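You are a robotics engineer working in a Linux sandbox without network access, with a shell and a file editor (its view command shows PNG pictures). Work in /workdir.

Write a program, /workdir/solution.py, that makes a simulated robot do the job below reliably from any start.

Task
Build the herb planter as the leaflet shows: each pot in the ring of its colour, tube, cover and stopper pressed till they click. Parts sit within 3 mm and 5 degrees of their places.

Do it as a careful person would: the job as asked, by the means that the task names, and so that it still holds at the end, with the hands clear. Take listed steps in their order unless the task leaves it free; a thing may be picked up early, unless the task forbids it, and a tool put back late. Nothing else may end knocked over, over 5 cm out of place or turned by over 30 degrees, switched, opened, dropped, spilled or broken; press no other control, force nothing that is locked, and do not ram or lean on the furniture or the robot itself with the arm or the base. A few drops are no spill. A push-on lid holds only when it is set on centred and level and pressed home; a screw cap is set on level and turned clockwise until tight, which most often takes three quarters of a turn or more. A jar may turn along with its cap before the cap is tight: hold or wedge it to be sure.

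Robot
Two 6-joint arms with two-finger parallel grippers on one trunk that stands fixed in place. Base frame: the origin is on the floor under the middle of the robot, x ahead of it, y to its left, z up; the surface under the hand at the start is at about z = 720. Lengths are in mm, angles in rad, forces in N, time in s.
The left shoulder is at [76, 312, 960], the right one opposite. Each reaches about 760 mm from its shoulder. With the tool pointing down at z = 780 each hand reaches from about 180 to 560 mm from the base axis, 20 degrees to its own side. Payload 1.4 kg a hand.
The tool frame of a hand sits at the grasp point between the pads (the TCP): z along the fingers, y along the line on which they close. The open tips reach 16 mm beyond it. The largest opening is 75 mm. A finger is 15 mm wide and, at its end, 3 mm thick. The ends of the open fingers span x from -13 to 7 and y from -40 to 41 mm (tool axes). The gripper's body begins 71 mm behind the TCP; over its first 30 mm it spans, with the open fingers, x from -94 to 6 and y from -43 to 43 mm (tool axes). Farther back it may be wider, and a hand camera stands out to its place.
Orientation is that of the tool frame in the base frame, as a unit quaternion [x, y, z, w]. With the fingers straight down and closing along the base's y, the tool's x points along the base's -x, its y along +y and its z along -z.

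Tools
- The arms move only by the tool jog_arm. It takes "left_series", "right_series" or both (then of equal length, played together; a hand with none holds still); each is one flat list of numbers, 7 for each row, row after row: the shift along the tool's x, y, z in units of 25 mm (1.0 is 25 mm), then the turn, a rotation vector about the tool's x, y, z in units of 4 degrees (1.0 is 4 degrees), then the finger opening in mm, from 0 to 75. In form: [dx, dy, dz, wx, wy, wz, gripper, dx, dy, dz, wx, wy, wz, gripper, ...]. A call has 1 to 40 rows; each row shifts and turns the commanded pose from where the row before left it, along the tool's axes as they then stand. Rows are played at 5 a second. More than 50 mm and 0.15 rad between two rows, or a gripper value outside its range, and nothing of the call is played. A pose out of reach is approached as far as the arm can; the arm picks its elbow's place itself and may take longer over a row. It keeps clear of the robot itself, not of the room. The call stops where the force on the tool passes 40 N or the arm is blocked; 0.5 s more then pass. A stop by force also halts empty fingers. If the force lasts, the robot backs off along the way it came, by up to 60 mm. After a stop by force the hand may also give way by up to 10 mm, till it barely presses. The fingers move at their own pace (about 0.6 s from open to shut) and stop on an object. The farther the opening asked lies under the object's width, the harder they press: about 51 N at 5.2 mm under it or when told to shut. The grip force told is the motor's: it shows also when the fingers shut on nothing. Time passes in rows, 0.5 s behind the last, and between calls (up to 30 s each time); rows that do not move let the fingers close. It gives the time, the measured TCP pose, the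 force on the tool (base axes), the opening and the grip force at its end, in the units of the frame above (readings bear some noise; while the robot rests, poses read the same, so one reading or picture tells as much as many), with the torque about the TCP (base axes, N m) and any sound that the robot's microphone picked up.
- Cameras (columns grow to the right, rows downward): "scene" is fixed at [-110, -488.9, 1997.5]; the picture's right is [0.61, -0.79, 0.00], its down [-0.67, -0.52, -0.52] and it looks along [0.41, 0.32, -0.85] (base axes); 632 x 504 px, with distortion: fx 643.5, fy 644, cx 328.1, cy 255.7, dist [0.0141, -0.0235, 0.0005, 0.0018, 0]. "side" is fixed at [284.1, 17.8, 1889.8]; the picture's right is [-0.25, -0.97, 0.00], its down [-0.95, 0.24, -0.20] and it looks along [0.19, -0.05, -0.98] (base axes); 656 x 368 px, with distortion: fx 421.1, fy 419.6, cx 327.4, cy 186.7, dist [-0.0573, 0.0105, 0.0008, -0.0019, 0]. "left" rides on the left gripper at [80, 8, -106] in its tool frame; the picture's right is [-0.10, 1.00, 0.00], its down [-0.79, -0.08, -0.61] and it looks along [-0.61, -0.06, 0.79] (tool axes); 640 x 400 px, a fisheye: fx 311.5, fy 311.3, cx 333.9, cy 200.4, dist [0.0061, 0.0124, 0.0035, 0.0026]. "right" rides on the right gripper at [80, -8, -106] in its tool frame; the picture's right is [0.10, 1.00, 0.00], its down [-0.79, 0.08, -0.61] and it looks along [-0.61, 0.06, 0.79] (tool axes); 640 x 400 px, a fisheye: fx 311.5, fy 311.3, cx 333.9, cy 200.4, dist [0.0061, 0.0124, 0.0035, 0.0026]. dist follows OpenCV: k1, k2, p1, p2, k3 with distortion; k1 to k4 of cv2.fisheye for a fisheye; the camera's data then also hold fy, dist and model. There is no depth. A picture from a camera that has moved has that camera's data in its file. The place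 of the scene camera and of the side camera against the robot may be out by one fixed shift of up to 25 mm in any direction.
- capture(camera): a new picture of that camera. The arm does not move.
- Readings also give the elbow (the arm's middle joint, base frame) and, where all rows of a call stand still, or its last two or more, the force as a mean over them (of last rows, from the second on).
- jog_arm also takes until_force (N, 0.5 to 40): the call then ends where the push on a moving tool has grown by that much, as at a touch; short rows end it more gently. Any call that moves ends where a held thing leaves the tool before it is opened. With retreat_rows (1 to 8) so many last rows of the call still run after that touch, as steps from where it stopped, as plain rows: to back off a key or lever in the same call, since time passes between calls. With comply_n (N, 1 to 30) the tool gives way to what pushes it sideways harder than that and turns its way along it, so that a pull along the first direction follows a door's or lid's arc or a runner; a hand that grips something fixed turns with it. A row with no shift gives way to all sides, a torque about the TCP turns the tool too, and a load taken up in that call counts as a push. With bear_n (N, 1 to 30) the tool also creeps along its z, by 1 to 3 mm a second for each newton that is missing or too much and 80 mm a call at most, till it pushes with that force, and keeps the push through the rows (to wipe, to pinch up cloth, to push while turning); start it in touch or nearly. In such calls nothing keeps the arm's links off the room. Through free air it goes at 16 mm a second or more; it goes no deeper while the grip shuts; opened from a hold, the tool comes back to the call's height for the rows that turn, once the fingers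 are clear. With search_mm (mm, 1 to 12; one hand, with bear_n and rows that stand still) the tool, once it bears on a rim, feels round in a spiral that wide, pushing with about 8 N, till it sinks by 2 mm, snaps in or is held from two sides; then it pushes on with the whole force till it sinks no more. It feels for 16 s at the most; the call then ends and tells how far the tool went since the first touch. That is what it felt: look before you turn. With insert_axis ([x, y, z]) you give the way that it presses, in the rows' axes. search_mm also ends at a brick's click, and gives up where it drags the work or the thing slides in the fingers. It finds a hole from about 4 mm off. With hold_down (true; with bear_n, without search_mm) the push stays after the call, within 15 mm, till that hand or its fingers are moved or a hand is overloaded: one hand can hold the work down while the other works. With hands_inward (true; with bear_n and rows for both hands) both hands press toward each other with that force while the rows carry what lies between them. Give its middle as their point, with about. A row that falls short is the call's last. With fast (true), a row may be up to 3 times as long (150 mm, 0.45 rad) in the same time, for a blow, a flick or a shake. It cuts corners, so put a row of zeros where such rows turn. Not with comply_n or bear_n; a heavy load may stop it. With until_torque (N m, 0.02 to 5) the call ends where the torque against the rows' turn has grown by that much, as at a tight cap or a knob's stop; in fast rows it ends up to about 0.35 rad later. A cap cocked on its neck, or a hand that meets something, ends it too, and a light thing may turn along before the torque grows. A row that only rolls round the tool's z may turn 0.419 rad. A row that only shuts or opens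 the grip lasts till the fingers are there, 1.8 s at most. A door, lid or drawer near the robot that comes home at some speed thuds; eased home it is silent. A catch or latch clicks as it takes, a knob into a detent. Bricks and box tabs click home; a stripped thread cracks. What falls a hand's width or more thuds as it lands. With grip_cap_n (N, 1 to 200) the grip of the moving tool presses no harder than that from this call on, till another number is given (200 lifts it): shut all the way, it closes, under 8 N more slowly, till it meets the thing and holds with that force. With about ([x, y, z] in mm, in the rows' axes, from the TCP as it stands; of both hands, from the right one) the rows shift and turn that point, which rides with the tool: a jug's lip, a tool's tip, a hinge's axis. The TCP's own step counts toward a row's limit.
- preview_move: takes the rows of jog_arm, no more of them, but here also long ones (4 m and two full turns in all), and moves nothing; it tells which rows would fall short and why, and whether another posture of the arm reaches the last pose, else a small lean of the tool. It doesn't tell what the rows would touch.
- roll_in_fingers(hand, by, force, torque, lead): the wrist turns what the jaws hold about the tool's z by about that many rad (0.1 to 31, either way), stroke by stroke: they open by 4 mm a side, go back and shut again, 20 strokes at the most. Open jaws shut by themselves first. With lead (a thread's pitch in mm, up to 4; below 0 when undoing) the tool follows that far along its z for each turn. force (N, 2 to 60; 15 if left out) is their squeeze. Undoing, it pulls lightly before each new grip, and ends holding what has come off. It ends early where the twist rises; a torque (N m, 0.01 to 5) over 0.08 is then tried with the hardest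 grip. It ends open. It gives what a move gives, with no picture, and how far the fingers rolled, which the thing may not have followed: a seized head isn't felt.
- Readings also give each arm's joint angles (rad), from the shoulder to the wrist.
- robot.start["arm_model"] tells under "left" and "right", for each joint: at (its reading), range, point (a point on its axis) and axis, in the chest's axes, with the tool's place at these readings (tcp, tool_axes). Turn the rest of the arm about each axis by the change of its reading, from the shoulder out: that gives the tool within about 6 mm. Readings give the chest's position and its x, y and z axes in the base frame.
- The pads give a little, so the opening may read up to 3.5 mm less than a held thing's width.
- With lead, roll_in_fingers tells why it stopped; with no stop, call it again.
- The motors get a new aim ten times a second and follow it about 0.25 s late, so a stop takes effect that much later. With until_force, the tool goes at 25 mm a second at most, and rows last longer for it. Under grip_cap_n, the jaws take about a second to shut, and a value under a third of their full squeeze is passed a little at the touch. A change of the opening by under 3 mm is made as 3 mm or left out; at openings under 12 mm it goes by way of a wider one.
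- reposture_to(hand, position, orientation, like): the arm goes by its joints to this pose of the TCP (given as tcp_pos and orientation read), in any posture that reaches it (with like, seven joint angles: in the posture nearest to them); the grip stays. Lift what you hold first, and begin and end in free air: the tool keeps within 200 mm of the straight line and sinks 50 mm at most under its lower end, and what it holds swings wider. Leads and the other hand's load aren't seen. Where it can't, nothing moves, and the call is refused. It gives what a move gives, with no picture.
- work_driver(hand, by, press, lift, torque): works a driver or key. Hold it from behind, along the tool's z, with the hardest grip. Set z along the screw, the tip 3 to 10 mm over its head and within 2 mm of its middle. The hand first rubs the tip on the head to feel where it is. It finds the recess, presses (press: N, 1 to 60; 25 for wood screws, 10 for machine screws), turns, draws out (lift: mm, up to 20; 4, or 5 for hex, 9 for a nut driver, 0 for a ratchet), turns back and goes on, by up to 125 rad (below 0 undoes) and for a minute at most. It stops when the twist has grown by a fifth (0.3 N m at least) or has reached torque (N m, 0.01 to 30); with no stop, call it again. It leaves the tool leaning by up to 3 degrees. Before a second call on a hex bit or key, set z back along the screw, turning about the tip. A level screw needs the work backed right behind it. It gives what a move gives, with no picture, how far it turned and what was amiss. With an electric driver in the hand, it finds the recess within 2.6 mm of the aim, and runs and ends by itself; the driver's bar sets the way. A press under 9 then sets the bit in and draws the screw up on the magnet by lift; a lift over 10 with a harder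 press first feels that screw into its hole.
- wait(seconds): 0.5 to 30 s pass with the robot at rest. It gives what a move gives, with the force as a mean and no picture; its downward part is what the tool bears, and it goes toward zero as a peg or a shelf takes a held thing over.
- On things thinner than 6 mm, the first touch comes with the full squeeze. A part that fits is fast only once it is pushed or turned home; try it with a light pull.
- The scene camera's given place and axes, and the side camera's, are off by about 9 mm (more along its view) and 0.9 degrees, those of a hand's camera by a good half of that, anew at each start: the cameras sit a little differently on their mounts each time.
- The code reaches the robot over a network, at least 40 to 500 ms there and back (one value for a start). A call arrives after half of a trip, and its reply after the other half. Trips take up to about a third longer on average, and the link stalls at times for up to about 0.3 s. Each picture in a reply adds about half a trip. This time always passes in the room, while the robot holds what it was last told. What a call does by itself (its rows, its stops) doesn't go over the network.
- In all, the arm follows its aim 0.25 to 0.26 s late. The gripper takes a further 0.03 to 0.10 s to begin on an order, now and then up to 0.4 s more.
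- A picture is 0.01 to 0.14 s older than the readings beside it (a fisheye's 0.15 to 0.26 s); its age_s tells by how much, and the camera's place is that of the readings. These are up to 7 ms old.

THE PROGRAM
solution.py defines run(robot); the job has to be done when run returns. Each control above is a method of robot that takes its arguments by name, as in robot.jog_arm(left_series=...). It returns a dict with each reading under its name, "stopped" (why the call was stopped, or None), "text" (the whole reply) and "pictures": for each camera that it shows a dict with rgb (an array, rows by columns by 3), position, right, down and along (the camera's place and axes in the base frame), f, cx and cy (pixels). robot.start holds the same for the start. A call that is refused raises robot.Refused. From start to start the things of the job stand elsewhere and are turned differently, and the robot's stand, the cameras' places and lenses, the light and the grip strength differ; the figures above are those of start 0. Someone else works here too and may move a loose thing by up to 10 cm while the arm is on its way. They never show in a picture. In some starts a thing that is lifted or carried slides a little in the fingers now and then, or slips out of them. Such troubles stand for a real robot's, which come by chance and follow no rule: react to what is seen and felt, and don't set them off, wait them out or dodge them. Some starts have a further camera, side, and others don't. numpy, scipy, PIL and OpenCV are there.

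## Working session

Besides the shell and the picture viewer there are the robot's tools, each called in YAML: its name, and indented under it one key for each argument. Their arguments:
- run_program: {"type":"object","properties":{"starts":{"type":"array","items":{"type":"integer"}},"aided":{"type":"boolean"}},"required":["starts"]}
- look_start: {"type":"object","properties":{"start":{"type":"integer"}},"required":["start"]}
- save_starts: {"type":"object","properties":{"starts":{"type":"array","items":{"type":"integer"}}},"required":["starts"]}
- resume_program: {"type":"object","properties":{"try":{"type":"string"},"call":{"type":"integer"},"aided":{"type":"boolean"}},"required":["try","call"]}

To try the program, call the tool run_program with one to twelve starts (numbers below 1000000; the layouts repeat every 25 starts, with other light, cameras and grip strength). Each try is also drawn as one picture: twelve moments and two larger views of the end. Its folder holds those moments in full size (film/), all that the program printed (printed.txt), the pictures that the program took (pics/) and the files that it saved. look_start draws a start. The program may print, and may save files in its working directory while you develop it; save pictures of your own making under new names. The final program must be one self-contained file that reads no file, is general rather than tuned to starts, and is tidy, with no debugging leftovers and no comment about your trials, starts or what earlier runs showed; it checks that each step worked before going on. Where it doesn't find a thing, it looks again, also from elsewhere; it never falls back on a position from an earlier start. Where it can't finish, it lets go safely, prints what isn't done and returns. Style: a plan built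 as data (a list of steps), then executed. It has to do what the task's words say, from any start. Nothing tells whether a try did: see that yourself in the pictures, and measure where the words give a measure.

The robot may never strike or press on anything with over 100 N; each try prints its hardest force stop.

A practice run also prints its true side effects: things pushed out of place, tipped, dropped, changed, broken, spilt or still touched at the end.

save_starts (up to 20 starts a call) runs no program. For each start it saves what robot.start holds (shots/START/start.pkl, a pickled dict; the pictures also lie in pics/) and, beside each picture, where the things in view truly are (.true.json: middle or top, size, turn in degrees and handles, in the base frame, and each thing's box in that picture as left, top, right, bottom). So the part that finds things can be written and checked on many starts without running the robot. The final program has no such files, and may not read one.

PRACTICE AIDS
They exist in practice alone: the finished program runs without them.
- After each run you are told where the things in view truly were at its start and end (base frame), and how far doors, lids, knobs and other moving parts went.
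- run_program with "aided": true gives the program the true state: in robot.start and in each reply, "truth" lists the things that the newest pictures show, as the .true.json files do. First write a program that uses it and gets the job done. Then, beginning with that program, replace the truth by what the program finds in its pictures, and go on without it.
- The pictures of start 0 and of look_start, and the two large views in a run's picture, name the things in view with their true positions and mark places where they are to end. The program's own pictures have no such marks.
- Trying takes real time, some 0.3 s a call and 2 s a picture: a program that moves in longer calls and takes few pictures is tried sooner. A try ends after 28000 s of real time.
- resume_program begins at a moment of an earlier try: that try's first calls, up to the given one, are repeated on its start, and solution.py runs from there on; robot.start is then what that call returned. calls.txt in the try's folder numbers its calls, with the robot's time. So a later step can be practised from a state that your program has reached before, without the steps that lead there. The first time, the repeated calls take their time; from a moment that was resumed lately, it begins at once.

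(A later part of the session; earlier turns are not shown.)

View /workdir/v/a.jpg

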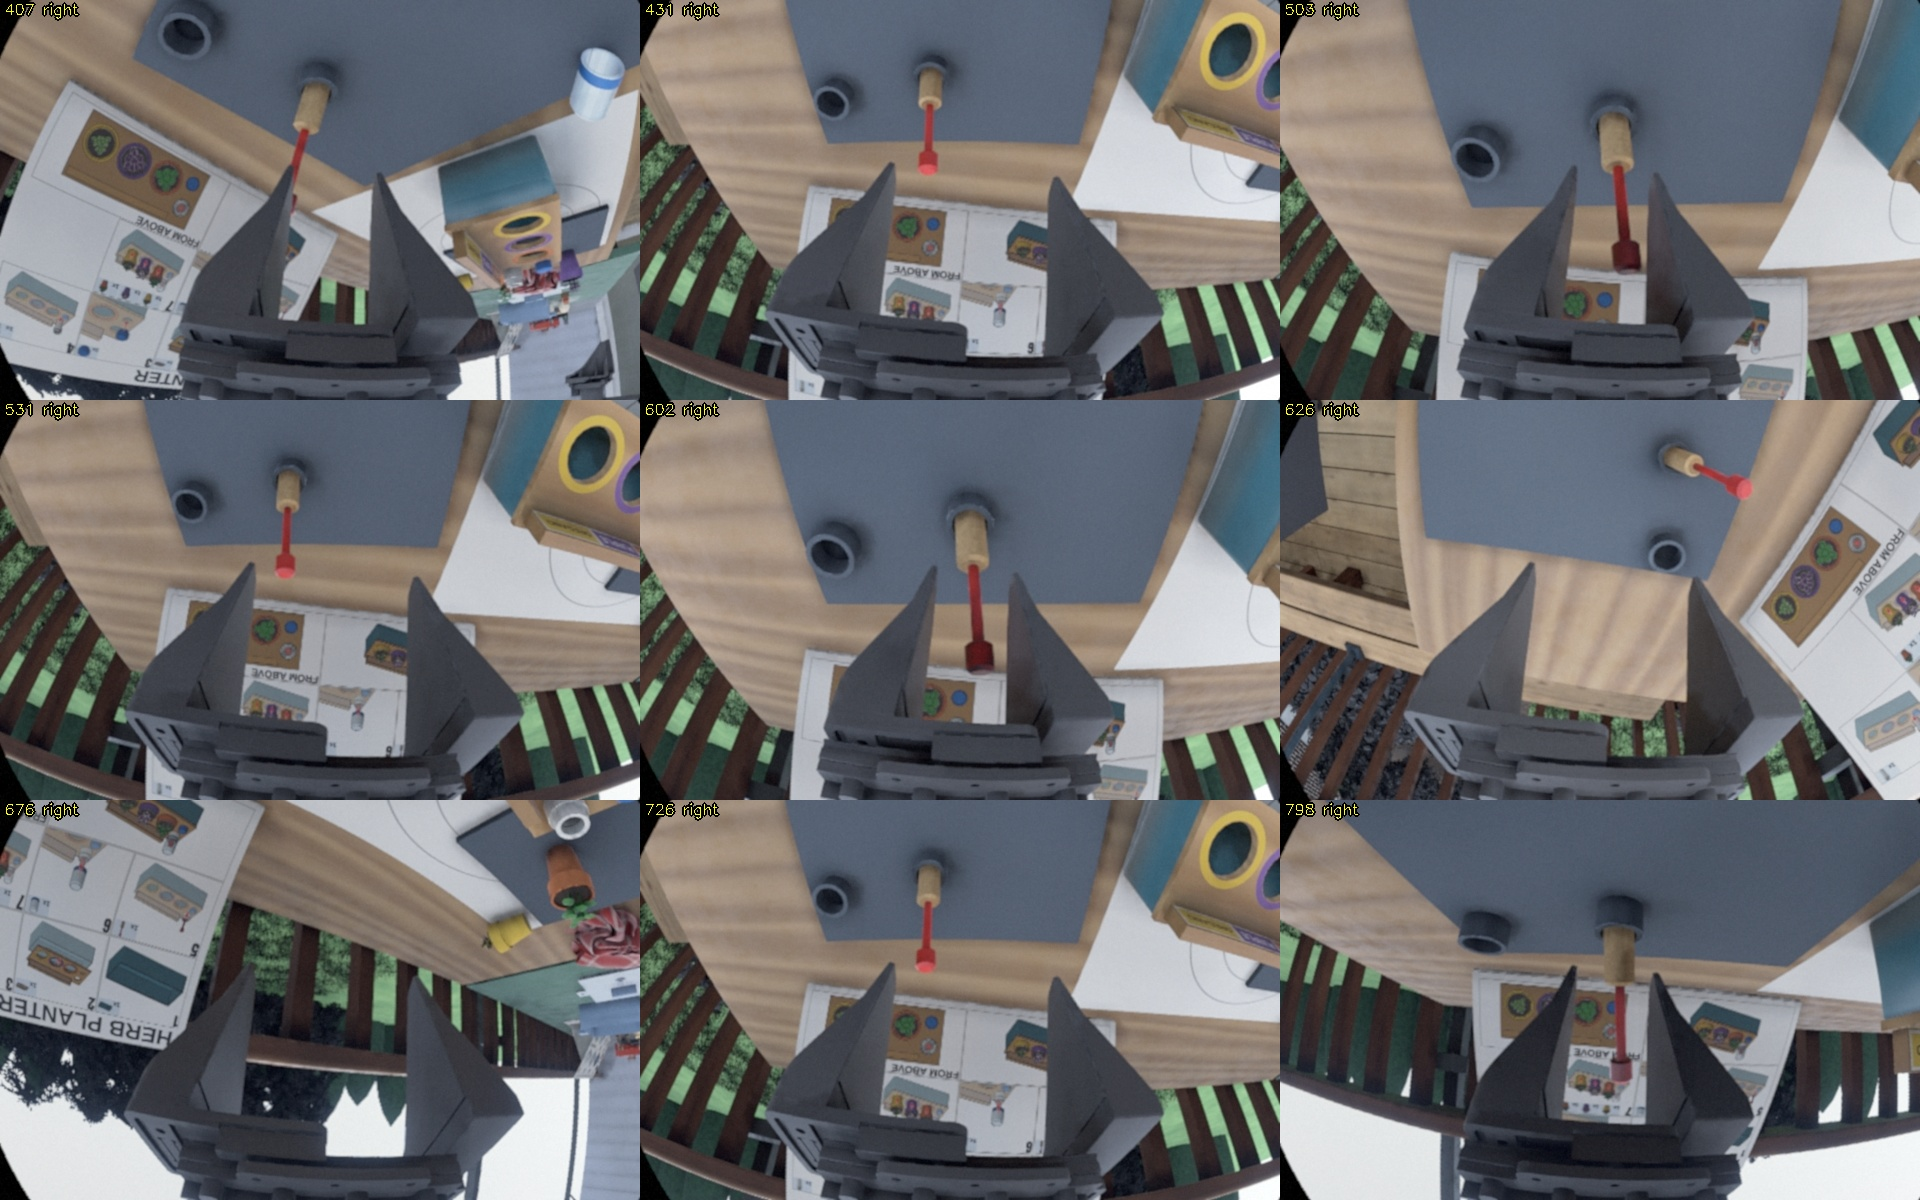

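```bash
cd /workdir && export OMP_NUM_THREADS=1; python th.py 062_start139 0 1140 float | cut -c1-150 | head -30; python th.py 062_start136 340 448 cover tube float | cut -c1-150 | head -50; grep -E "float" runs/062_start139/trace.txt | grep -E "observe|search" | head -24 | cut -c1-170; cat src/p4_scene.py | sed -n 195,385p
```

```text
0 float 469 -343 779 0 yaw -86 | 179 float 484 -337 783 23 yaw -96 | 293 float 483 -339 783 21 yaw -98 | 1100 float 463 -343 779 8 yaw -86 | 1101 floa
340 float 524 -320 779 0 yaw -85 | 340 tube 535 -368 745 88 yaw -46 | 340 cover 588 -381 747 90 yaw -130 | 377 cover 584 -382 789 90 yaw -130 | 380 co
[41] search float 1.2689195 [  -0.03    0.01    1.    465.95 -342.2   729.67]
[49] observe right {'planter': 0.92, 'deck': 0.9, 'orange pot': 0, 'float': 0.96, 'tube': 0.96}
[88] observe right {'planter': 0.6, 'orange pot': 0.8, 'float': 0.85, 'cover': 0.92, 'tube': 0.88, 'stopper': 0.95}
[100] observe right {'deck': 0.9, 'float': 0.92, 'tube': 0.9}
[126] observe right {'deck': 0.85, 'float': 0.89, 'tube': 0.93}
[149] observe right {'deck': 0.92, 'planter': 0.94, 'float': 0.85, 'tube': 0.88}
[159] observe right {'deck': 0.92, 'float': 0.85, 'cover': 0.85, 'tube': 0.89}
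[288] observe right {'tube': 0.85, 'float': 0, 'cover': 0.98}
[292] observe right {'tube': 0.98, 'deck': 0.98, 'float': 0}
[296] observe right {'tube': 0.72, 'float': 0, 'cover': 0.86}
[299] observe right {'tube': 0.6, 'deck': 0.9, 'float': 0, 'cover': 0.9}
[306] observe right {'tube': 0.74, 'deck': 0.66, 'float': 0, 'cover': 0.85}
[315] observe right {'tube': 0.64, 'deck': 0.68, 'float': 0, 'cover': 0.85}
[319] observe right {'tube': 0.84, 'float': 0, 'cover': 0.88}
[407] observe right {'float': 0, 'deck': 0.72, 'cover': 0.9}
[411] observe right {'float': 0}
[415] observe right {'float': 0, 'cover': 0.79}
[415] search float 0 0
[435] search float 0.21409714 [   0.99   -0.03   -0.14  451.8  -338.4   747.39]
[456] search float 0.45651457 [   0.99   -0.04   -0.16  451.05 -337.91  749.16]
[477] search float 0.4456587 [   0.99   -0.04   -0.14  451.79 -337.95  747.6 ]
[498] search float 0.48805776 [   0.99   -0.04   -0.14  452.   -337.87  747.24]
[503] observe right {'float': 0}
[507] observe right {'float': 0}
                screens += self.gripper_screens(arm, arm.opening, back) + [(CAMERA_MOUNT, back @ arm.tool, 0.0)]
        return screens + [(other.shape, back @ self.where(other), 1.0) for other in self.known()
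                          if other is not body and "board" not in other.name]

    def absorb(self, picture, item, shape, fit):
        """Let a fit correct the estimate.  A good fit that is far off means that the thing has shifted."""
        expected, H = self.relative(picture.arm.camera, item)
        gradient = fit.information @ untwist(inv(expected) @ fit.pose) + fit.gradient
        slack = getattr(item, "slack", 0.15) * (1 + 6 * max(0, 0.9 - fit.quality))
        sight = np.r_[shape.centre - inv(fit.pose)[:3, 3], 0, 0, 0] * 0.5 * slack / shape.radius
        misfit = spread(slack, slack / shape.radius / DEG, pose(shape.centre)) + np.outer(sight, sight)
        soften = np.linalg.inv(np.eye(6) + fit.information @ misfit)
        information, gradient = soften @ fit.information, soften @ gradient
        movable = isinstance(item, Body) and not item.fixed and not item.locked and fit.quality > FOUND
        for mm in (0, 2, 5, 12) if movable else (0,):
            extra = item.freedom(mm) if mm else np.zeros((6, 6))
            S = H @ self.P @ H.T + extra
            pull = np.linalg.solve(np.eye(6) + information @ S, gradient)
            trace("chi", item.name, mm, round(pull @ S @ pull), round(fit.quality, 2))
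            if pull @ S @ pull < (14 if movable and mm < 12 else 30):
                if mm:
                    self.loosen(item, extra)
                self.update(H, information, gradient)
                return True
        return False

    def calibrate(self, picture):
        """Find the camera's mount from the open fingers."""
        shape = open_fingers_shape(picture.opening)
        expected, H = self.relative(picture.arm.camera, picture.arm)
        fits = []
        for depth in (0.93, 1.0, 1.07):
            start = picture.slide(shape, pose(expected[:3, 3] * depth, expected[:3, :3]), [], 36)
            fits.append(picture.fit(shape, expected, H @ self.P @ H.T + spread(3, 0.1), [], start))
        best = max(fits, key=lambda fit: fit.quality if fit else 0)
        return best is not None and best.quality > FOUND and self.absorb(picture, picture.arm, shape, best)

    def track(self, picture, body):
        """Refine a body's pose where it is expected.  Gives the fit's quality: 0 if it isn't there, None if unseen."""
        self.follow(picture.arm, picture.joints)
        shape, screens = body.shape, self.screens(picture, body)
        expected, H = self.relative(picture.arm.camera, body)
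        distance = norm(apply(expected, shape.centre))
        edges, seen = picture.visible_edges(shape, expected, screens)
        if len(edges) < 14 or seen < (0.12 if body.parent else 0.25) or distance > 330 + 2 * shape.radius:
            return None
        centred = adjoint(pose(-shape.centre))
        fits = []
        for mm in (1,) if body.fixed or body.locked else (1, 5):
            S = H @ self.P @ H.T + spread(0.5, 0.3, pose(shape.centre)) + body.freedom(mm)
            window = np.sqrt(np.linalg.eigvalsh((centred @ S @ centred.T)[:3, :3])[-1]) * 2.5 * picture.focal[0] / distance
            fit = picture.fit(shape, expected, S, screens, picture.slide(shape, expected, screens, min(45, window + 3)))
            fits += [fit] if fit else []
            if fit and fit.quality > SURE:
                break
        best = max(fits, key=lambda fit: fit.quality - 0.03 * (fit is not fits[0]), default=None)
        if best and best.quality > TRACKED - 0.1 * shape.stubby and self.absorb(picture, body, shape, best):
            return best.quality
        return 0 if seen > 0.45 else None

    def ground(self, points):
        """Height of what is under each point, and how sure that is."""
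        height, doubt = np.full(len(points), TABLE), np.full(len(points), 0.7)
        for body in self.known():
            if body.top:
                local = apply(inv(self.where(body)), points)
                outside = (np.abs(local[:, :2]) - body.shape.corners[:, :2].max(0)).max(1)
                height[outside < 0] = body.top
                doubt[np.abs(outside) < 35] = 4.0
        return height, doubt

    def guesses(self, picture, body, area, rests):
        """Resting poses of a body that suit a picture, as (score, pose), the best first."""
        shape, (colour, key, radius) = body.shape, body.shape.key
        camera = self.where(picture.arm.camera)
        back = inv(camera)
        hidden = picture.hidden_map(self.gripper_screens(picture.arm, picture.opening, back))
        total = cv2.integral(picture.colour_map(COLOUR_INDEX[colour]) * ~hidden)
        step = float(np.clip(shape.radius / 15, 2.5, 8))
        grid = box(np.arange(*area[0], step), np.arange(*area[1], step), (TABLE,))
        grid = grid[norm(grid - camera[:3, 3]) < 480 + shape.radius]
        grid[:, 2] = body.floor or self.ground(grid)[0]
        found = []
        for rest, yaws in rests or shape.rests:
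            rest = pose(-apply(rest, key) * [1, 1, 0]) @ rest
            spots = apply(back, grid + apply(rest, key))
            pixels, half = picture.project(spots), np.maximum(2, radius * picture.focal[0] / norm(spots))
            (u0, v0), (u1, v1) = (np.clip(pixels + s * half[:, None], 0, [picture.width, picture.height]).astype(int).T
                                  for s in (-1, 1))
            share = (total[v1, u1] - total[v0, u1] - total[v1, u0] + total[v0, u0]) / (2 * half) ** 2
            likely = picture.inside(pixels) & (share > 0.08)
            tiles = np.floor(grid[:, :2] / (16 * step)) @ [1, 1000]
            for tile in np.unique(tiles[likely]):
                chosen = np.flatnonzero(likely & (tiles == tile))
                places = grid[chosen[share[chosen] > 0.6 * share[chosen].max()]]
                middle = places.mean(0)
                for yaw in yaws:
                    placed = turn(Z, yaw) @ rest
                    T = back @ pose(middle) @ placed
                    edges = shape.outline(inv(T)[:3, 3])
                    edges = edges[::1 + len(edges) // 56]
                    points = apply(T, edges[:, POINT]) + ((places - middle) @ camera[:3, :3])[:, None]
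                    gap = 1.5 + 0.6 * step * picture.focal[0] / norm(apply(T, shape.centre))
                    score = picture.match(picture.project(points), picture.trace(T, edges)[1], edges[:, COLOUR], gap, hidden)
                    found.append((score.max(), pose(places[score.argmax()]) @ placed))
        distinct = []
        for score, T in sorted(found, key=lambda guess: -guess[0])[:80]:
            probe = apply(T, shape.corners[[0, -1]])
            if score > 0.3 and all(norm(probe - apply(U, shape.corners[[0, -1]])).max() > 5 * step for _, U in distinct):
                distinct.append((score, T))
        return distinct[:5]

    def resting_doubt(self, body, T):
        """Covariance of the pose of a body that was guessed to rest at T."""
        centre = apply(T, body.shape.centre)
        height, tilt = self.ground(centre[None])[1][0], 1.0 if T[2, 2] > 0.99 else 4.0
        if body.floor:
            height, tilt = 0.7, 0.3
        elif body.name == "deck":
            height = tilt = 3.0 if centre[2] < TABLE + 50 else 10.0
        return spread((25, 25, max(height, 0.5 * tilt)), (tilt, tilt, 15), inv(T) @ pose(centre))

    def sightings(self, picture, body, area, rests):
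        """Fits of a resting body anywhere in a picture, as (merit, guessed pose, picture, fit)."""
        self.follow(picture.arm, picture.joints)
        camera, J = self.frame(picture.arm.camera)
        screens = self.screens(picture, body)
        for _, T in self.guesses(picture, body, area, rests):
            H = adjoint(inv(T)) @ J
            fit = picture.fit(body.shape, inv(camera) @ T, H @ self.P @ H.T + self.resting_doubt(body, T), screens,
                              reaches=(8, 7, 6, 5, 4, 3, 2, 2))
            if fit and fit.quality > FOUND and fit.seen > 0.3 and self.has_room(body, camera @ fit.pose):
                yield fit.quality * min(1, 0.6 + 0.5 * fit.seen) - norm(fit.pose[:3, 3]) / 4000, T, picture, fit

    def search(self, pictures, body, area=AREA, rests=None):
        """Look for a body in some pictures and put it where they agree best; tells how well they do, 0 if it is not found.

        With rests, only these are tried instead of its shape's own, and a picture that misses it counts for less.
        """
        before = self.save()
        body.parent = body.local = None
        found = sorted((s for picture in pictures for s in self.sightings(picture, body, area, rests)), key=lambda s: -s[0])
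        best, tried = (0, before), []
        for _, T, picture, fit in found:
            probe = apply(T, [body.shape.centre, body.shape.centre + 40 * Z, body.shape.corners[0]])[:2 + (body.name == "deck")]
            if len(tried) == 5 or any(norm(probe - other).max() < 16 for other in tried):
                continue
            tried.append(probe)
            self.recall(before)
            self.follow(picture.arm, picture.joints)
            self.put(body, None, T, self.resting_doubt(body, T))
            if self.absorb(picture, body, body.shape, fit):
                marks = [fit.quality] + [self.track(other, body) for other in pictures if other is not picture]
                score = sum(max(mark, 0.5 if rests else 0.35) - TRACKED for mark in marks if mark is not None)
                trace("candidate", body.name, probe[0].round(), T[:3, 2].round(1), round(float(score), 2), [m and round(float(m), 2) for m in marks])
                best = max(best, (score, self.save()), key=lambda option: option[0])
        self.recall(best[1])
        return best[0]

    def confirm(self, pictures, body, parent, local):
        """Put a body at a certain pose if some pictures show it there; tells how well they do, or else 0."""
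        before = self.save()
        self.put(body, parent, local, spread(1.5, 1.5))
        marks = [self.track(picture, body) for picture in pictures]
        score = sum(max(mark, 0.35) - TRACKED for mark in marks if mark is not None)
        trace("confirm", body.name, round(float(score), 2), [m and round(float(m), 2) for m in marks])
        if score < CONVINCING:
            self.recall(before)
            return 0
        return score

    def sketch(self, pictures, body):
        """Find a big, coarsely known thing without letting it change any other estimate."""
        before = self.save()
        if self.search(pictures, body, body.area):
            where = body.local
            self.recall(before)
            self.put(body, None, where, 0)

    def has_room(self, body, T):
        """False for a sighting that runs into another thing, which would be that thing or its rim mistaken for this one."""
        centre = apply(T, body.shape.centre)
        return all(other.shape.distance(apply(inv(self.where(other)), centre)) > (0 if other.round else 6) for other in self.known()
                   if other is not body and (other.round or other.name == "planter" and body.round))
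```

```bash
cd /workdir && export OMP_NUM_THREADS=1; python th.py 062_start139 0 1140 float deck| fold -w 200 | head -20; echo; python th.py 062_start136 340 448 cover tube float | fold -w 200; grep -n "def float_shape" -A14 src/p2_shapes.py; grep -n "def cups_shape" -A10 src/p2_shapes.py; grep -n "class Lathe" -A42 src/p2_shapes.py; grep -n "def freedom" -A16 src/p4_scene.py; sed -n '/\[159\]/,/\[19[0-9]\]/p' runs/062_start139/trace.txt | grep -v "\] settle\|\] chi" | cut -c1-170 | head -20
```

```text
0 deck 263 -396 750 6 yaw 94 | 0 float 469 -343 779 0 yaw -86 | 115 deck 266 -395 750 6 yaw 95 | 143 deck 268 -396 798 7 yaw 95 | 146 deck 301 -334 795 2 yaw -170 | 147 deck 308 -333 794 1 yaw -170 | 
150 deck 309 -333 762 1 yaw -170 | 151 deck 309 -336 751 0 yaw -170 | 176 deck 308 -335 800 1 yaw -170 | 179 deck 394 -35 835 2 yaw -92 | 179 float 484 -337 783 23 yaw -96 | 180 deck 397 -33 834 2 yaw
 -92 | 184 deck 403 -33 829 0 yaw -92 | 188 deck 402 -31 829 5 yaw -92 | 190 deck 404 -34 827 5 yaw -92 | 192 deck 403 -35 815 5 yaw -92 | 194 deck 407 -43 814 5 yaw -92 | 195 deck 406 -43 804 1 yaw -
92 | 293 float 483 -339 783 21 yaw -98 | 1100 float 463 -343 779 8 yaw -86 | 1101 float 469 -342 779 2 yaw -86 | 1102 float 469 -344 779 0 yaw -86 | 1134 float 464 -343 823 1 yaw -85 | 1137 float 426 
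55 896 1 yaw -26 | 1138 float 429 58 897 1 yaw -26 | 
340 float 524 -320 779 0 yaw -85 | 340 tube 535 -368 745 88 yaw -46 | 340 cover 588 -381 747 90 yaw -130 | 377 cover 584 -382 789 90 yaw -130 | 380 cover 358 85 907 49 yaw -117 | 381 cover 359 87 913 
48 yaw -117 | 394 cover 359 87 911 48 yaw -117 | 399 cover 359 86 956 48 yaw -117 | 400 cover 275 -425 945 111 yaw -58 | 401 cover 270 -422 946 112 yaw -57 | 402 cover 521 -355 835 112 yaw 37 | 403 co
ver 525 -355 836 112 yaw 39 | 406 float 527 -319 779 4 yaw -86 | 406 cover 537 -352 833 101 yaw -111 | 407 float 524 -320 779 0 yaw -86 | 407 cover 539 -352 833 101 yaw -115 | 410 float 522 -315 779 9
 yaw -79 | 410 tube 541 -374 744 88 yaw -46 | 410 cover 636 -402 737 90 yaw -141 | 423 tube 543 -374 744 88 yaw -45 | 426 float 528 -323 779 0 yaw -79 | 426 tube 539 -372 745 88 yaw -26 | 426 cover 64
0 -400 737 90 yaw -143 | 427 tube 538 -372 789 88 yaw -26 | 430 tube 260 -416 954 42 yaw -134 | 431 tube 258 -417 954 42 yaw -136 | 434 tube 377 -252 792 63 yaw -144 | 435 tube 387 -251 792 65 yaw -14
5 | 438 tube 388 -250 761 65 yaw -145 | 439 tube 396 -252 757 68 yaw -143 | 442 tube 389 -258 745 88 yaw -134 | 239:def float_shape():
240-    cork = [(0, 7.7, "wood"), (0.8, 8.5, "wood"), (35.3, 8.5, "wood"), (38, 6, "wood")]
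241-    profile = cork + [(38, 3, "red"), (84, 3, "red"), (84, 7, "red"), (96.5, 7, "red"), (98, 5.5, "red")]
242-    return Lathe(profile, ("red", (0, 0, 91), 7))
243-
244-
245-def cups_shape():
246-    """The two low holders that stand on the parts board, in its frame."""
247-    return Shape([frustum(0, 14, 10, 14) + FLOAT_HOLDER, frustum(0, 19.5, 18, 19.5) + (105, 99, 10)])
248-
249-
250-def finger_pieces(side):
251-    """One finger, with the middle of its pad at the origin and its back toward side * y."""
252-    levels = [(16, -6, 5.2, 0, 2.7), (-13.5, -31, 7.3, 0.7, 6.4), (-43, -56, 8, 2.3, 18), (-57, -68, 8, 3, 18)]
253-    slabs = [box((x0, x1), (side * y0, side * y1), (z,)) for z, x0, x1, y0, y1 in levels]
245:def cups_shape():
246-    """The two low holders that stand on the parts board, in its frame."""
247-    return Shape([frustum(0, 14, 10, 14) + FLOAT_HOLDER, frustum(0, 19.5, 18, 19.5) + (105, 99, 10)])
248-
249-
250-def finger_pieces(side):
251-    """One finger, with the middle of its pad at the origin and its back toward side * y."""
252-    levels = [(16, -6, 5.2, 0, 2.7), (-13.5, -31, 7.3, 0.7, 6.4), (-43, -56, 8, 2.3, 18), (-57, -68, 8, 3, 18)]
253-    slabs = [box((x0, x1), (side * y0, side * y1), (z,)) for z, x0, x1, y0, y1 in levels]
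254-    return [np.vstack(pair) for pair in zip(slabs, slabs[1:])]
255-
141:class Lathe(Shape):
142-    """A round part: a profile of (height, radius, colour of the stretch above) about z."""
143-
144-    def __init__(self, profile, key, extra_pieces=(), extra_edges=(), step=2.0, stands_on_top=False):
145-        self.height = profile[-1][0]
146-        self.stubby, self.topples = self.height < 2 * max(r for _, r, _ in profile), self.height > 6 * profile[0][1]
147-        ring = np.array([(0, 0)] + [(r, z) for z, r, _ in profile] + [(0, self.height)], float)
148-        normals = unit(np.diff(ring, axis=0)[:, ::-1] * [1, -1])
149-        pieces, edges, walls = list(extra_pieces), list(extra_edges), []
150-        for i, (z, r, tint) in enumerate(profile):
151-            below, above = normals[i], normals[i + 1]
152-            bend = below[0] * above[1] - below[1] * above[0]
153-            if bend > 0.1:
154-                edges.append(round_edge(Z * z, r, unit(below + above), below, above, profile[max(0, i - 1)][2], step, tint))
155-            if i + 1 < len(profile) and profile[i + 1][0] > z:
156-                z1, r1, _ = profile[i + 1]
157-                pieces.append(frustum(z, r, z1, r1))
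158-                if z1 - z > 2.5:
159-                    walls += [(*p, *above, COLOUR_INDEX[tint]) for p in along((r, z), (r1, z1), step)]
160-        self.walls = np.array(walls * 2)
161-        self.sides = np.repeat([1, -1], len(walls))
162-        rests = [(np.eye(4), [0.0])] + [(shift(z=self.height) @ turn(Y, np.pi), [0.0])] * stands_on_top
163-        hull = ConvexHull(ring)
164-        for ends, (nr, nz, offset) in zip(hull.simplices, hull.equations):
165-            if nr > 0.5 and np.ptp(ring[ends, 1]) > 0.4 * self.height:
166-                rests.append((shift(z=-offset) @ turn(Y, np.arctan2(nr, -nz)), np.arange(0, 360, 10) * DEG))
167-        super().__init__(pieces, edges, key, rests)
168-
169-    def outline(self, eye):
170-        r, z, nr, nz, colour = self.walls.T
171-        cosine = (r - nz * (eye[2] - z) / nr) / (norm(eye[:2]) + 1e-6)
172-        a = np.arctan2(eye[1], eye[0]) + self.sides * np.arccos(np.clip(cosine, -1, 1))
173-        c, s = np.cos(a), np.sin(a)
174-        n = np.stack([nr * c, nr * s, nz], 1)
175-        walls = np.column_stack([r * c, r * s, z, -nz * c, -nz * s, nr, n, n, -n, colour, colour])
176-        return np.vstack([super().outline(eye), walls[np.abs(cosine) < 0.98]])
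177-
178-
179-DECK_THICKNESS, DECK_LIP = 16.0, 8.0
180-PLANTER_HEIGHT = 70.0
181-RINGS = {"orange": (-48, -16), "purple": (19, -16), "yellow": (86, -16)}
182-TUBE_HOLE, STOPPER_HOLE = (-100, 22), (-100, -28)
183-FLOAT_HOLDER = (10, 80, 10)
43:    def freedom(self, mm):
44-        """Covariance of a shift that it can have made: on the table it stays level, in a hand it may swivel."""
45-        if self.parent is None:
46-            return self.doubt((mm, mm, 0.05 * mm), (0.03 * mm, 0.03 * mm, min(1.2, 80 / self.shape.radius) * mm))
47-        if isinstance(self.parent, Arm):
48-            return self.doubt((0.6 * mm, 0.1 * mm, 0.6 * mm), (0.3 * mm, 1.2 * mm, 0.3 * mm))
49-        return self.doubt(0.3 * mm, 0.4 * mm)
50-
51-
52-class Arm:
53-    """An arm whose true joint angles are the readings plus a fixed offset plus a play that varies as it moves."""
54-
55-    def __init__(self, name):
56-        self.name, self.side = name, SIDE[name]
57-        self.camera = Body(name + " camera", None)
58-        self.error = np.zeros(12)
59-        self.states = self.joints = self.command = self.opening = self.grip = None
[159] observe right {'deck': 0.92, 'float': 0.85, 'cover': 0.85, 'tube': 0.89}
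[163] observe right {'deck': 0.87, 'planter': 0.92, 'cover': 0.94}
[163] fetch deck right 1.559165338255529 18 [  -0.98   -0.2     0.01   -0.2     0.98   -0.01   -0.01   -0.01   -1.    299.98 -380.83  770.75]
[167] observe right {'deck': 0.95, 'planter': 0.83, 'cover': 0.85}
[170] observe right {'deck': 0.92, 'planter': 0.82, 'cover': 0.82}
[174] observe right {'deck': 0.94, 'planter': 0.92, 'cover': 0.83}
[174] take miss deck [-1.56 -0.8  -0.51] 0 room 20.0
[175] gripped 12.6 54.8
[178] observe right {'deck': 0.92, 'planter': 0.87, 'cover': 0.89}
[178] in hand deck 0.92391306 [-1.5   0.35  0.48  0.01  0.    0.  ]
[182] observe right {'planter': None, 'deck': 0.95}
[182] in hand deck 0.9459459 [-1.55  0.38  0.34  0.01  0.    0.  ]
[183] lookers 2
[186] observe right {'planter': None, 'deck': 0.89}
[186] in hand deck 0.8918919 [-1.6   0.36  0.15  0.01  0.01  0.  ]
[187] observe left {'planter': None, 'deck': 0.72, 'stopper': 1.0}
```

```bash
cd /workdir && cat src/p6_plan.py
```

```text
# ------------------------------------------------------------------------------------- choosing grasps and paths

PAD = np.array([-1.5, 0.0, 10.5])
SPINS = np.array([turn(Z, a) for a in np.arange(0, 360, 15) * DEG])
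FINGER_POINTS = {side: shape.surface(7) for side, shape in FINGERS.items()}
HAND_POINTS = np.vstack([PALM.surface(19), CAMERA_MOUNT.surface(19)])
PLATFORM = Shape([box((-200, 164), (-430, 430), (790, 860))]
                 + [apply(shift(60, 300 * side), frustum(850, 64, 1007, 64, 12)) for side in SIDE.values()])
# Spheres (x, y, z, radius) in the tool's frame that the robot keeps off its platform.
BUMPERS = np.array([(84, 0, -120, 15), (-42, 0, -178, 32), (-42, 0, -215, 32), (-11, 0, -5, 33), (-83, 53, -60, 12),
                    (-83, -53, -60, 12), (-19, 28, -48, 39), (-19, -28, -48, 39)], float)
SPINE = box((-44,), (0,), (-235, -200, -165, -130))
RAISE = np.array([0, -1, 0, 1, 0, 0])
HOME = ((260, 420, 960), 20, 0)
MEETINGS = np.array([pose(point) @ attitude for attitude in
                     [tool_pose((0, 0, 0), heading * DEG, lean * DEG) @ spin
                      for heading in range(-120, 121, 30) for lean in (15, 35, 55, 75) for spin in SPINS[::2]]
                     for point in box((350, 420, 490), (-110, -20, 70, 160), (850, 910, 970))])

# tool: its pose in the part's frame; width: of the part there; opening: with which the fingers come;
# cost: how much less it is liked than the best.
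Grasp = namedtuple("Grasp", "tool width opening cost")
# A grasp as an arm can use it, with the tool's pose in the base frame.
Choice = namedtuple("Choice", "rating arm grasp tool")


def grasp_at(point, heading, lean, width, cost=0.0):
    return Grasp(tool_pose(point, heading * DEG, lean * DEG) @ pose(-PAD), width, min(75.0, width + 18), cost)


def end_grasps(height, width, leans=(-10, 0, 8, 16, 24, 32, 40, 48, 56)):
    """From above a round part, as it goes into its seat."""
    return [grasp_at((0, 0, height), 0, lean, width, abs(lean - 3) / 50) for lean in leans]


def side_grasps(*places):
    """Across a round part at each (height, width), as it is taken while it lies."""
    return [grasp_at((0, 0, height), 0, 90 * end + lean, width, abs(lean - 10) / 100 + 0.1 * i)
            for i, (height, width) in enumerate(places) for end in (1, -1) for lean in (-12, 0, 12, 24, 36, 48)]


def lengthwise_grasps(length):
    """From end to end of a short round part."""
    return [Grasp(shift(z=length / 2) @ turn(X, np.pi / 2) @ pose(-PAD), length, length + 18, 0.6)]


def wall_grasps(places, width):
    """Astride a wall at each (point, direction of the wall in degrees, cost)."""
    return [grasp_at(point, heading + flip, lean, width, cost + abs(lean) / 120)
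            for point, heading, cost in places for flip in (0, 180) for lean in (-12, 0, 12, 24, 36)]


def station(arm, point, heading, lean):
    """A tool pose given for the left arm (angles in degrees), mirrored for the right one."""
    return tool_pose(np.multiply(point, (1, arm.side, 1)), arm.side * heading * DEG, lean * DEG)


def backed_off(mm):
    return lambda tools: tools @ shift(z=-mm)


def raised(mm):
    return lambda tools: shift(z=mm) @ tools


def narrowed(grasps, slack, cost=0.0):
    return [grasp._replace(opening=grasp.width + slack, cost=grasp.cost + cost) for grasp in grasps]


def skewed(grasps):
    """Grasps that come at a lying part askew; it turns as the fingers close."""
    return [Grasp(pose(pad) @ turn(X, angle * DEG) @ pose(-pad) @ grasp.tool, grasp.width, min(75.0, grasp.width + extra), cost)
            for grasp in grasps for pad in [apply(grasp.tool, PAD)] for side in (1, -1)
            for angle, extra, cost in ((20 * side, 19, grasp.cost), (38 * side, 30, grasp.cost + 1))]


def shallower(grasps, mm):
    return [grasp._replace(tool=grasp.tool @ shift(z=-mm)) for grasp in grasps]


class Planner:
    """Rates tool poses by the room round the gripper and in the joints, and finds clear paths."""

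    def __init__(self, scene, balks):
        self.scene, self.balks = scene, balks
        self.fumbles = Counter()  # for each body, how often a hand has failed to take it over
        self.front = np.inf  # the table is known to reach this near

    def carried(self, arm):
        return [body for body in self.scene.known() if body.parent is arm]

    def obstacles(self, arm=None, without=()):
        things = [(body.shape.padded if body.rolls else body.shape, self.scene.where(body)) for body in self.scene.known()
                  if body not in without and (arm is None or body.holder is not arm)]
        for other in self.scene.arms:
            if arm is not None and other is not arm and other not in without:
                links = link_frames(other.side, other.joints + other.correction)
                things += self.gripper(other.tool, other.opening) + [(FOREARM, links[2]), (WRIST, links[3])]
        return things

    @staticmethod
    def gripper(tool, opening):
        return [(PALM, tool), (CAMERA_MOUNT, tool)] + [(shape, tool @ shift(y=side * opening / 2))
                                                       for side, shape in FINGERS.items()]

    @staticmethod
    def gaps(poses, points, obstacles, floor=True, far=40.0):
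        """For each pose, how far the points that ride on it are from the obstacles and the table."""
        world = carry(poses, points)
        gap = np.minimum(far, world[..., 2] - TABLE) if floor else np.full(world.shape[:2], far)
        for shape, T in obstacles:
            local = apply(inv(T), world)
            near = np.all((local > shape.corners.min(0) - far) & (local < shape.corners.max(0) + far), -1)
            if near.any():
                gap[near] = np.minimum(gap[near], shape.distance(local[near]))
        return gap.min(1)

    def room(self, tools, opening, obstacles, far=20.0, floor=True):
        """Room round the gripper; the coarsely known body of the hand needs more than the fingers."""
        fingers = np.vstack([points + Y * side * opening / 2 for side, points in FINGER_POINTS.items()])
        room = np.minimum(self.gaps(tools, fingers, obstacles, floor, far),
                          self.gaps(tools, HAND_POINTS, obstacles, floor, far + 6) - 6)
        if floor:
            off_platform = (PLATFORM.distance(carry(tools, BUMPERS[:, :3])) - BUMPERS[:, 3]).min(1)
            room = np.minimum(room, off_platform - 10 * (1 + self.balks["the robot's body"]))
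        return room

    def rate(self, arm, tools, opening, obstacles, ways, needed=1.0):
        """From 0 to 2 for tool poses that can be taken and left by the ways (poses to apply); -inf for the others."""
        stages = [tools] + [way(tools) for way in ways]
        margin = np.min([joint_margin(arm.reading_for(stage)) for stage in stages], 0)
        good = np.flatnonzero(margin > 0.07)
        rating = np.full(len(tools), -np.inf)
        if len(good):
            room = np.min([self.room(stage[good], opening, obstacles, 8.0) for stage in
                           [tools] + [(tools + stage) / 2 for stage in stages[1:]] + stages[1:]], 0)
            ease = ramp(margin[good], 0, 0.45) - stretch(arm.reading_for(tools[good]))
            rating[good] = np.where(room > needed, ramp(room, 0, 8) + ease, -np.inf)
        return rating

    def path(self, arm, goal):
        """Joint readings that lead to a goal, round or over the things in the way; None if there is no clear path.

        What the hand carries is kept away from the table's edge where that can be done.
        """
        obstacles = self.obstacles(arm)
        load = [apply(inv(arm.tool) @ self.scene.where(body), body.shape.points)
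                for body in self.scene.known() if body.holder is arm]

        def gaps(qs):
            tools = np.array([forward(arm.side, q + arm.correction) for q in qs])
            return tools, np.min([self.room(tools, max(arm.opening, arm.grip), obstacles, 28.0)]
                                 + [self.gaps(tools, points, obstacles + [(PLATFORM, np.eye(4))], far=28.0) for points in load], 0)

        def nearest(tools):
            return min([self.front + 60] + [carry(tools, points.mean(0)[None])[..., 0].min() for points in load]) if load else 0

        ends, end_gaps = gaps([arm.joints, goal])

        def shortfall(stations):
            if len(stations) < 2:
                return 0
            legs = [np.linspace(a, b, int(np.abs(b - a).max() / 0.05) + 2) for a, b in zip(stations, stations[1:])]
            tools, gap = gaps(np.vstack(legs))
            wanted = end_gaps + 0.2 * norm(tools[:, None, :3, 3] - ends[:, :3, 3]) - 2
            return max(0, (np.minimum(25, wanted.min(1)) - gap).max(), min(12, 0.4 * (nearest(ends) - nearest(tools) - 5)))

        def detours(q, tool):
            ways = [[np.clip(q + RAISE * angle, JOINT_LOW + 0.1, JOINT_HIGH - 0.1)] for angle in (0.12, 0.25, 0.42)]
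            ways += [[arm.reading_for(away(mm)(tool)) for mm in steps]
                     for away in (backed_off, raised) for steps in ((70,), (50, 100, 150))]
            return [([q], 0)] + [([q, *way], shortfall([q, *way])) for way in ways if joint_margin(np.array(way)).min() > 0.05]

        if shortfall([arm.joints, goal]) == 0:
            return [goal]
        best, home = (14, None), arm.reading_for(station(arm, *HOME))
        pairs = sorted(itertools.product(detours(arm.joints, ends[0]), detours(goal, ends[1])),
                       key=lambda pair: norm(pair[0][0][-1] - arm.joints) + norm(pair[1][0][-1] - goal))
        for via, ((up, first), (down, last)) in itertools.product(([], [home]), pairs):
            if max(first, last) < best[0] - 1:
                worst = max(first, last, shortfall([up[-1], *via, down[-1]]))
                if worst < best[0] - 1:
                    best = (worst, up[1:] + via + down[::-1])
        return best[1]

    @staticmethod
    def spacing(tools, other):
        """How far the wrist is from that of the other hand, at each of some tool poses."""
        return norm(carry(tools, SPINE)[:, :, None] - apply(other, SPINE)).min((1, 2))

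    def path_to_view(self, arm, point, distance, used, target, others, slant):
        """A path to where the hand camera has a point in the clear part of its picture; None if there is none.

        The view should differ from the used ones and the tool lean by about the slant (degrees).  It keeps away from
        the other hand at each of its poses, others.
        """
        mount, spacing = arm.camera.local[:3, 3], 148 + 15 * self.balks["the other arm"]
        options = box(np.arange(-180, 180, 15), (-15, 0, 12, 25, 40, 55), distance + np.array([0, 45, 90]), (0, -0.5, 0.5))
        tools = np.array([tool_pose(point, heading * DEG, lean * DEG) @ pose(-unit([-0.37, aside, 0.93]) * d - mount)
                          for heading, lean, d, aside in options])
        readings = arm.reading_for(tools)
        good = np.flatnonzero((joint_margin(readings) > 0.15) & (stretch(readings) < 0.55) & (tools[:, 2, 3] > TABLE + 95)
                              & np.all([self.spacing(tools, other) > spacing for other in others], 0))
        if not len(good):
            return None
        hands = [piece for other in others for piece in self.gripper(other, 75)]
        _, lean, d, aside = options[good].T
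        cost = (d - distance) / 90 + np.abs(lean - slant) / 40 + 1.5 * np.abs(aside)
        cost += 0.3 * np.abs(readings[good] - arm.joints).max(1) + stretch(readings[good])
        for earlier in used:
            cost += 2 * ramp(-norm(tools[good, :3, 0] - earlier[:3, 0]), -1.1, 0)
        eyes = tools[good, :3, :3] @ mount + tools[good, :3, 3]
        for shape, T in self.obstacles(arm, [target]) + hands:
            if shape.distance(apply(inv(T), point + 8 * Z)) > 0:
                cost += 1.5 * (shape.first_hit(apply(inv(T), point + 8 * Z), apply(inv(T), eyes)) < 1)
        order = good[np.argsort(cost)]
        clear = (i for some in np.array_split(order, 1 + len(order) // 40)
                 for i in some[self.room(tools[some], 75, self.obstacles(arm) + hands, 30.0) > 25])
        return next(filter(None, (self.path(arm, readings[i]) for i in itertools.islice(clear, 5))), None)

    def meeting(self, body, giver, held, taker, grasps):
        """Where and how a round part can go from hand to hand: (rating, the giver's tool, the taker's Choice) or None.

        held is the giver's grasp; grasps are those that the taker can go on with.
        """
        pairs, spacing, needed = [], 120 + 25 * self.balks["the other arm"], 2.5 + 2 * min(2, self.fumbles[body])
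        for grasp in grasps:
            tools = SPINS @ grasp.tool
            giving = self.gripper(held.tool, held.width + 6) + [(jaws_shape(held.width), held.tool)]
            taking = self.gripper(np.eye(4), grasp.width) + [(jaws_shape(grasp.width), np.eye(4))]
            coming = np.min([self.room(tools @ shift(z=-mm), grasp.opening, giving, floor=False) for mm in (0, 25, 55)], 0)
            leaving = np.min([self.room(np.linalg.inv(tools) @ held.tool @ shift(z=-mm), held.width + 12, taking, floor=False)
                              for mm in (0, 20, 50)], 0)
            eyes = tools[:, :3, :3] @ taker.camera.local[:3, 3] + tools[:, :3, 3]
            hidden = sum(np.isfinite(shape.first_hit(apply(inv(T), body.shape.centre), apply(inv(T), eyes)))
                         for shape, T in self.gripper(held.tool, held.width + 4))
            room = np.minimum(coming, leaving)
            pairs += [(min(r, 10) / 6 - grasp.cost - 0.7 * h, grasp, tool) for r, h, tool in zip(room, hidden, tools) if r > needed]
        obstacles = self.obstacles(None, [body])
        offered = MEETINGS[joint_margin(giver.reading_for(MEETINGS)) > 0.2]
        offered = offered[joint_margin(giver.reading_for(offered @ shift(z=-50))) > 0.1]
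        options = []
        for worth, grasp, tool in sorted(pairs, key=lambda pair: -pair[0])[:24]:
            taking = offered @ inv(held.tool) @ tool
            readings = np.array([giver.reading_for(offered), taker.reading_for(taking), taker.reading_for(taking @ shift(z=-60))])
            margin = joint_margin(readings).min(0)
            wrists = [T[:, :3, 3] - 166 * T[:, :3, 2] - 44 * T[:, :3, 0] for T in (offered, taking)]
            apart = taker.side * (wrists[1][:, 1] - wrists[0][:, 1])
            looking_down = -(taking[:, :3, :3] @ taker.camera.local[:3, 2])[:, 2]
            rating = (worth + ramp(margin, 0.1, 0.5) + 1.5 * ramp(apart, 120, 260) + ramp(looking_down, 0, 0.8)
                      - 3 * stretch(readings).max(0) - (offered[:, 2, 3] - TABLE) / 200)
            rating[(margin < 0.12) | (apart < spacing)] = -np.inf
            options += [(rating[i], offered[i], Choice(0, taker, grasp, taking[i]))
                        for i in np.argsort(-rating)[:12] if rating[i] > -np.inf]
        for rating, offer, choice in sorted(options, key=lambda option: -option[0])[:150]:
            tools = np.array([offer, offer @ shift(z=-50), choice.tool, choice.tool @ shift(z=-60)])
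            load = self.gaps((offer @ inv(held.tool))[None], body.shape.points, obstacles)
            if min(self.room(tools, 75, obstacles, 35.0).min(), load[0]) > 25:
                return rating, offer, choice
        return None
```

```bash
cd /workdir && export OMP_NUM_THREADS=1; cat rp.py lib.py | head -70; cat tv.py; sed -n 26,42p src/p4_scene.py
```

```text
# rp.py RUN UNTIL FROM [old=new ...] : replay a try's replies through the present source
import sys,glob,pickle,numpy as np
src=''.join(open(f).read() for f in sorted(glob.glob('/workdir/src/p*.py')))
for p in sys.argv[4:]:
    a,b=p.split('=>'); assert a in src; src=src.replace(a,b)
f=open('/workdir/runs/%s/calls.pkl'%sys.argv[1],'rb'); N=[0]
class End(BaseException): pass
class R:
    class Refused(Exception): pass
    start=pickle.load(f)[2]
    def __getattr__(s,k):
        def call(**a):
            kk,aa,r=pickle.load(f); N[0]+=1
            if N[0]>int(sys.argv[2]) or kk!=k: print('end at',N[0],k,kk); raise End
            return r
        return call
import traceback
G={'_tb':traceback}; exec(src,G); np.set_printoptions(precision=2,suppress=True,linewidth=200)
G['trace']=lambda *w: N[0]>=int(sys.argv[3]) and w[0] not in('chi','settle') and print('[%d]'%N[0],*w)
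try: G['run'](R())
except End: pass
import glob,pickle,json
for f in sorted(glob.glob('/workdir/src/p*.py')): exec(compile(open(f).read(),f,'exec'))
np.set_printoptions(precision=2,suppress=True,linewidth=200)
from sheet import sheet,lab,pics
def draw(pic,shape,T,screens=(),k=1,im=None,col=(0,255,0)):
    if im is None: im=cv2.resize(np.clip(255*(pic.rgb/255)**.7,0,255).astype(np.uint8),None,fx=k,fy=k,interpolation=cv2.INTER_CUBIC)
    e,_=pic.visible_edges(shape,T,screens)
    if len(e):
        for u,v in pic.trace(T,e)[0]: cv2.circle(im,(int(round((u+.5)*k*8-4)),int(round((v+.5)*k*8-4))),6,col,-1,cv2.LINE_AA,3)
    return im
def crop(pic,shape,T,screens=(),size=300,t=''):
    c=apply(T,shape.centre); uv=pic.project(c); r=max(20,1.15*shape.radius*311/norm(c)); k=size/2/r
    M=np.array([[k,0,size/2-k*uv[0]],[0,k,size/2-k*uv[1]]])
    im=cv2.warpAffine(np.clip(255*(pic.rgb/255)**.7,0,255).astype(np.uint8),M,(size,size),flags=cv2.INTER_CUBIC)
    e,_=pic.visible_edges(shape,T,screens)
    if len(e):
        for u,v in pic.trace(T,e)[0]@M[:,:2].T+M[:,2]: cv2.circle(im,(int(u*8),int(v*8)),6,(0,255,0),-1,cv2.LINE_AA,3)
    return lab(im,t)
def mount0(h):
    s=SIDE[h]; U,_,V=np.linalg.svd(np.array([[-.098*s,-.7866,-.610],[.9951,-.0785*s,-.059*s],[0,-.613,.790]])); return pose((79.5,7.65*s,-106.3),U@V)
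def calls(run):
    out=[]
    with open(f'/workdir/runs/{run}/calls.pkl','rb') as f:
        while True:
            try: out.append(pickle.load(f))
            except Exception: return out
TRUE={'planter':'teal planter','deck':'planter deck','orange pot':'basil pot','purple pot':'purple basil pot','yellow pot':'oregano pot','float':'level float','tube':'gauge tube','cover':'gauge cover','stopper':'filler stopper','pot board':'herb pot board','parts board':'planter parts board'}
def truth0(s):
    T={}
    for f in glob.glob(f'/workdir/shots/{s%25}/pics/*.true.json'):
        for t in json.load(open(f))['things']: T[t['name']]=t
    return T
def replay(run):
    arms=[Arm('left'),Arm('right')]; sc=Scene(arms,things()); P=[]
    for k,a,r in calls(run):
        if 'time_s' in r:
            for arm in arms: sc.follow(arm,joints_from_reading(arm.side,r[arm.name+'_joint angles'])); arm.opening=r[arm.name+'_gripper_width']
        if k=='capture': P.append(Picture(r['pictures'][a['camera']],arms[a['camera']=='right']))
    return sc,P
def tracks(run):
    C=calls(run); out=[]; P={}
    SH={'PALM':PALM,'CAMERA_MOUNT':CAMERA_MOUNT,'F1':FINGERS[1],'F-1':FINGERS[-1],'FOREARM':FOREARM,'WRIST':WRIST,**{b.name:b.shape for b in things()}}
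    class T(dict):
        @property
        def pic(t):
            if t['n'] not in P: P[t['n']]=Picture(C[t['n']][2]['pictures'][t['arm']],Arm(t['arm']))
            return P[t['n']]
    with open(f'/workdir/runs/{run}/tracks.pkl','rb') as f:
        while True:
# tv.py NAMES(,) FILTER RUN... : refit logged tracks with the present shapes and draw them
from lib import *
import sys
def refit(t,shape=None,wide=0):
    shape=shape or t['shape']; pic=t.pic; S=t['S']+spread(wide,wide,pose(shape.centre))
    return pic.fit(shape,t['ex'],S,t['scr'],t['T'] if t['q'] else pic.slide(shape,t['ex'],t['scr'],12))
def show(t,fit,size=330,shape=None):
    pic=t.pic; shape=shape or t['shape']; T=fit.pose if fit else t['ex']
    c=apply(T,shape.centre); uv=pic.project(c); r=max(20,1.15*shape.radius*311/norm(c)); k=size/2/r
    M=np.array([[k,0,size/2-k*uv[0]],[0,k,size/2-k*uv[1]]])
    im=cv2.warpAffine(np.clip(255*(pic.rgb/255)**.75,0,255).astype(np.uint8),M,(size,size),flags=cv2.INTER_CUBIC)
    e,seen=pic.visible_edges(shape,T,t['scr'])
    if len(e):
        px,n=pic.trace(T,e); gap,con,like=pic.find_edges(px,n,e[:,COLOUR],2)
        for (u,v),g,c_,l in zip(px@M[:,:2].T+M[:,2],gap,con,like):
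            cv2.circle(im,(int(u*8),int(v*8)),9,(255,255,0) if l<.3 else (0,200,255) if c_<.055 else (255,0,0) if abs(g)>1 else (0,255,0),-1,cv2.LINE_AA,3)
    return lab(im,'%s %s:%d q%s>%.2f s%.1f'%(t['name'],t['run'][2:].replace('start',''),t['n'],t['q'] and round(float(t['q']),2),fit.quality if fit else 0,seen))
if __name__=='__main__':
    ims=[]
    for run in sys.argv[3:]:
        for t in tracks(run):
            n,q,d,held=t['n'],t['q'],norm(apply(t['ex'],t['shape'].centre)),t['parent'] in SIDE
            if t['name'] in sys.argv[1].split(',') and eval(sys.argv[2]): ims.append(t)
    print(len(ims)); ims=[ims[i] for i in np.unique(np.linspace(0,len(ims)-1,min(18,len(ims))).astype(int))]
    sheet([show(t,refit(t)) for t in ims],min(6,len(ims)),'v/a.jpg')
    @property
    def placed(self):
        return self.local is not None and (not isinstance(self.parent, Body) or self.parent.placed)

    @property
    def holder(self):
        """The arm that carries it, if any, even by way of another body."""
        return self.parent.holder if isinstance(self.parent, Body) else self.parent

    @property
    def rolls(self):
        return self.round and self.placed and self.parent is None and abs(self.local[2, 2]) < 0.5

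    def doubt(self, mm, degrees):
        """Covariance of its pose from standard deviations along and about its parent's axes."""
        return spread(mm, degrees, pose(self.shape.centre, self.local[:3, :3].T))
```

```bash
cd /workdir && export OMP_NUM_THREADS=1; python rp.py 062_start139 179 178 "        return best[1]=>        trace('best',best[0],len(best[1]),np.degrees(np.array([arm.joints]+best[1])),end_gaps,[ (b.name,self.scene.where(b)[:3,3]) for b in self.scene.known() if b.name=='float']); return best[1]" "            return [goal]=>            trace('direct',end_gaps); return [goal]" 2>&1 | tail -14; python tv.py cover "held and q==0 and t['arm']!=t['parent']" 062_start136 062_start141 062_start143 054_start132 054_start124 054_start125 054_start127 054_start129 054_start131 054_start134 054_start135
```

```text
lay the deck into the planter: the right arm was stopped on its way
[178] observe right {'deck': 0.92, 'planter': 0.87, 'cover': 0.89}
[178] in hand deck 0.92391306 [-1.5   0.35  0.48  0.01  0.    0.  ]
[178] best 0 2 [[-15.3   15.3   35.59 -53.5    1.19  25.9 ]
 [ 37.03  47.51 -37.68 -11.94   2.64  51.1 ]
 [ 37.03  54.39 -37.68 -18.82   2.64  51.1 ]] [-2.52 28.  ] [('float', array([ 459.56, -338.41,  730.94]))]
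end at 180 wait wait
6
```

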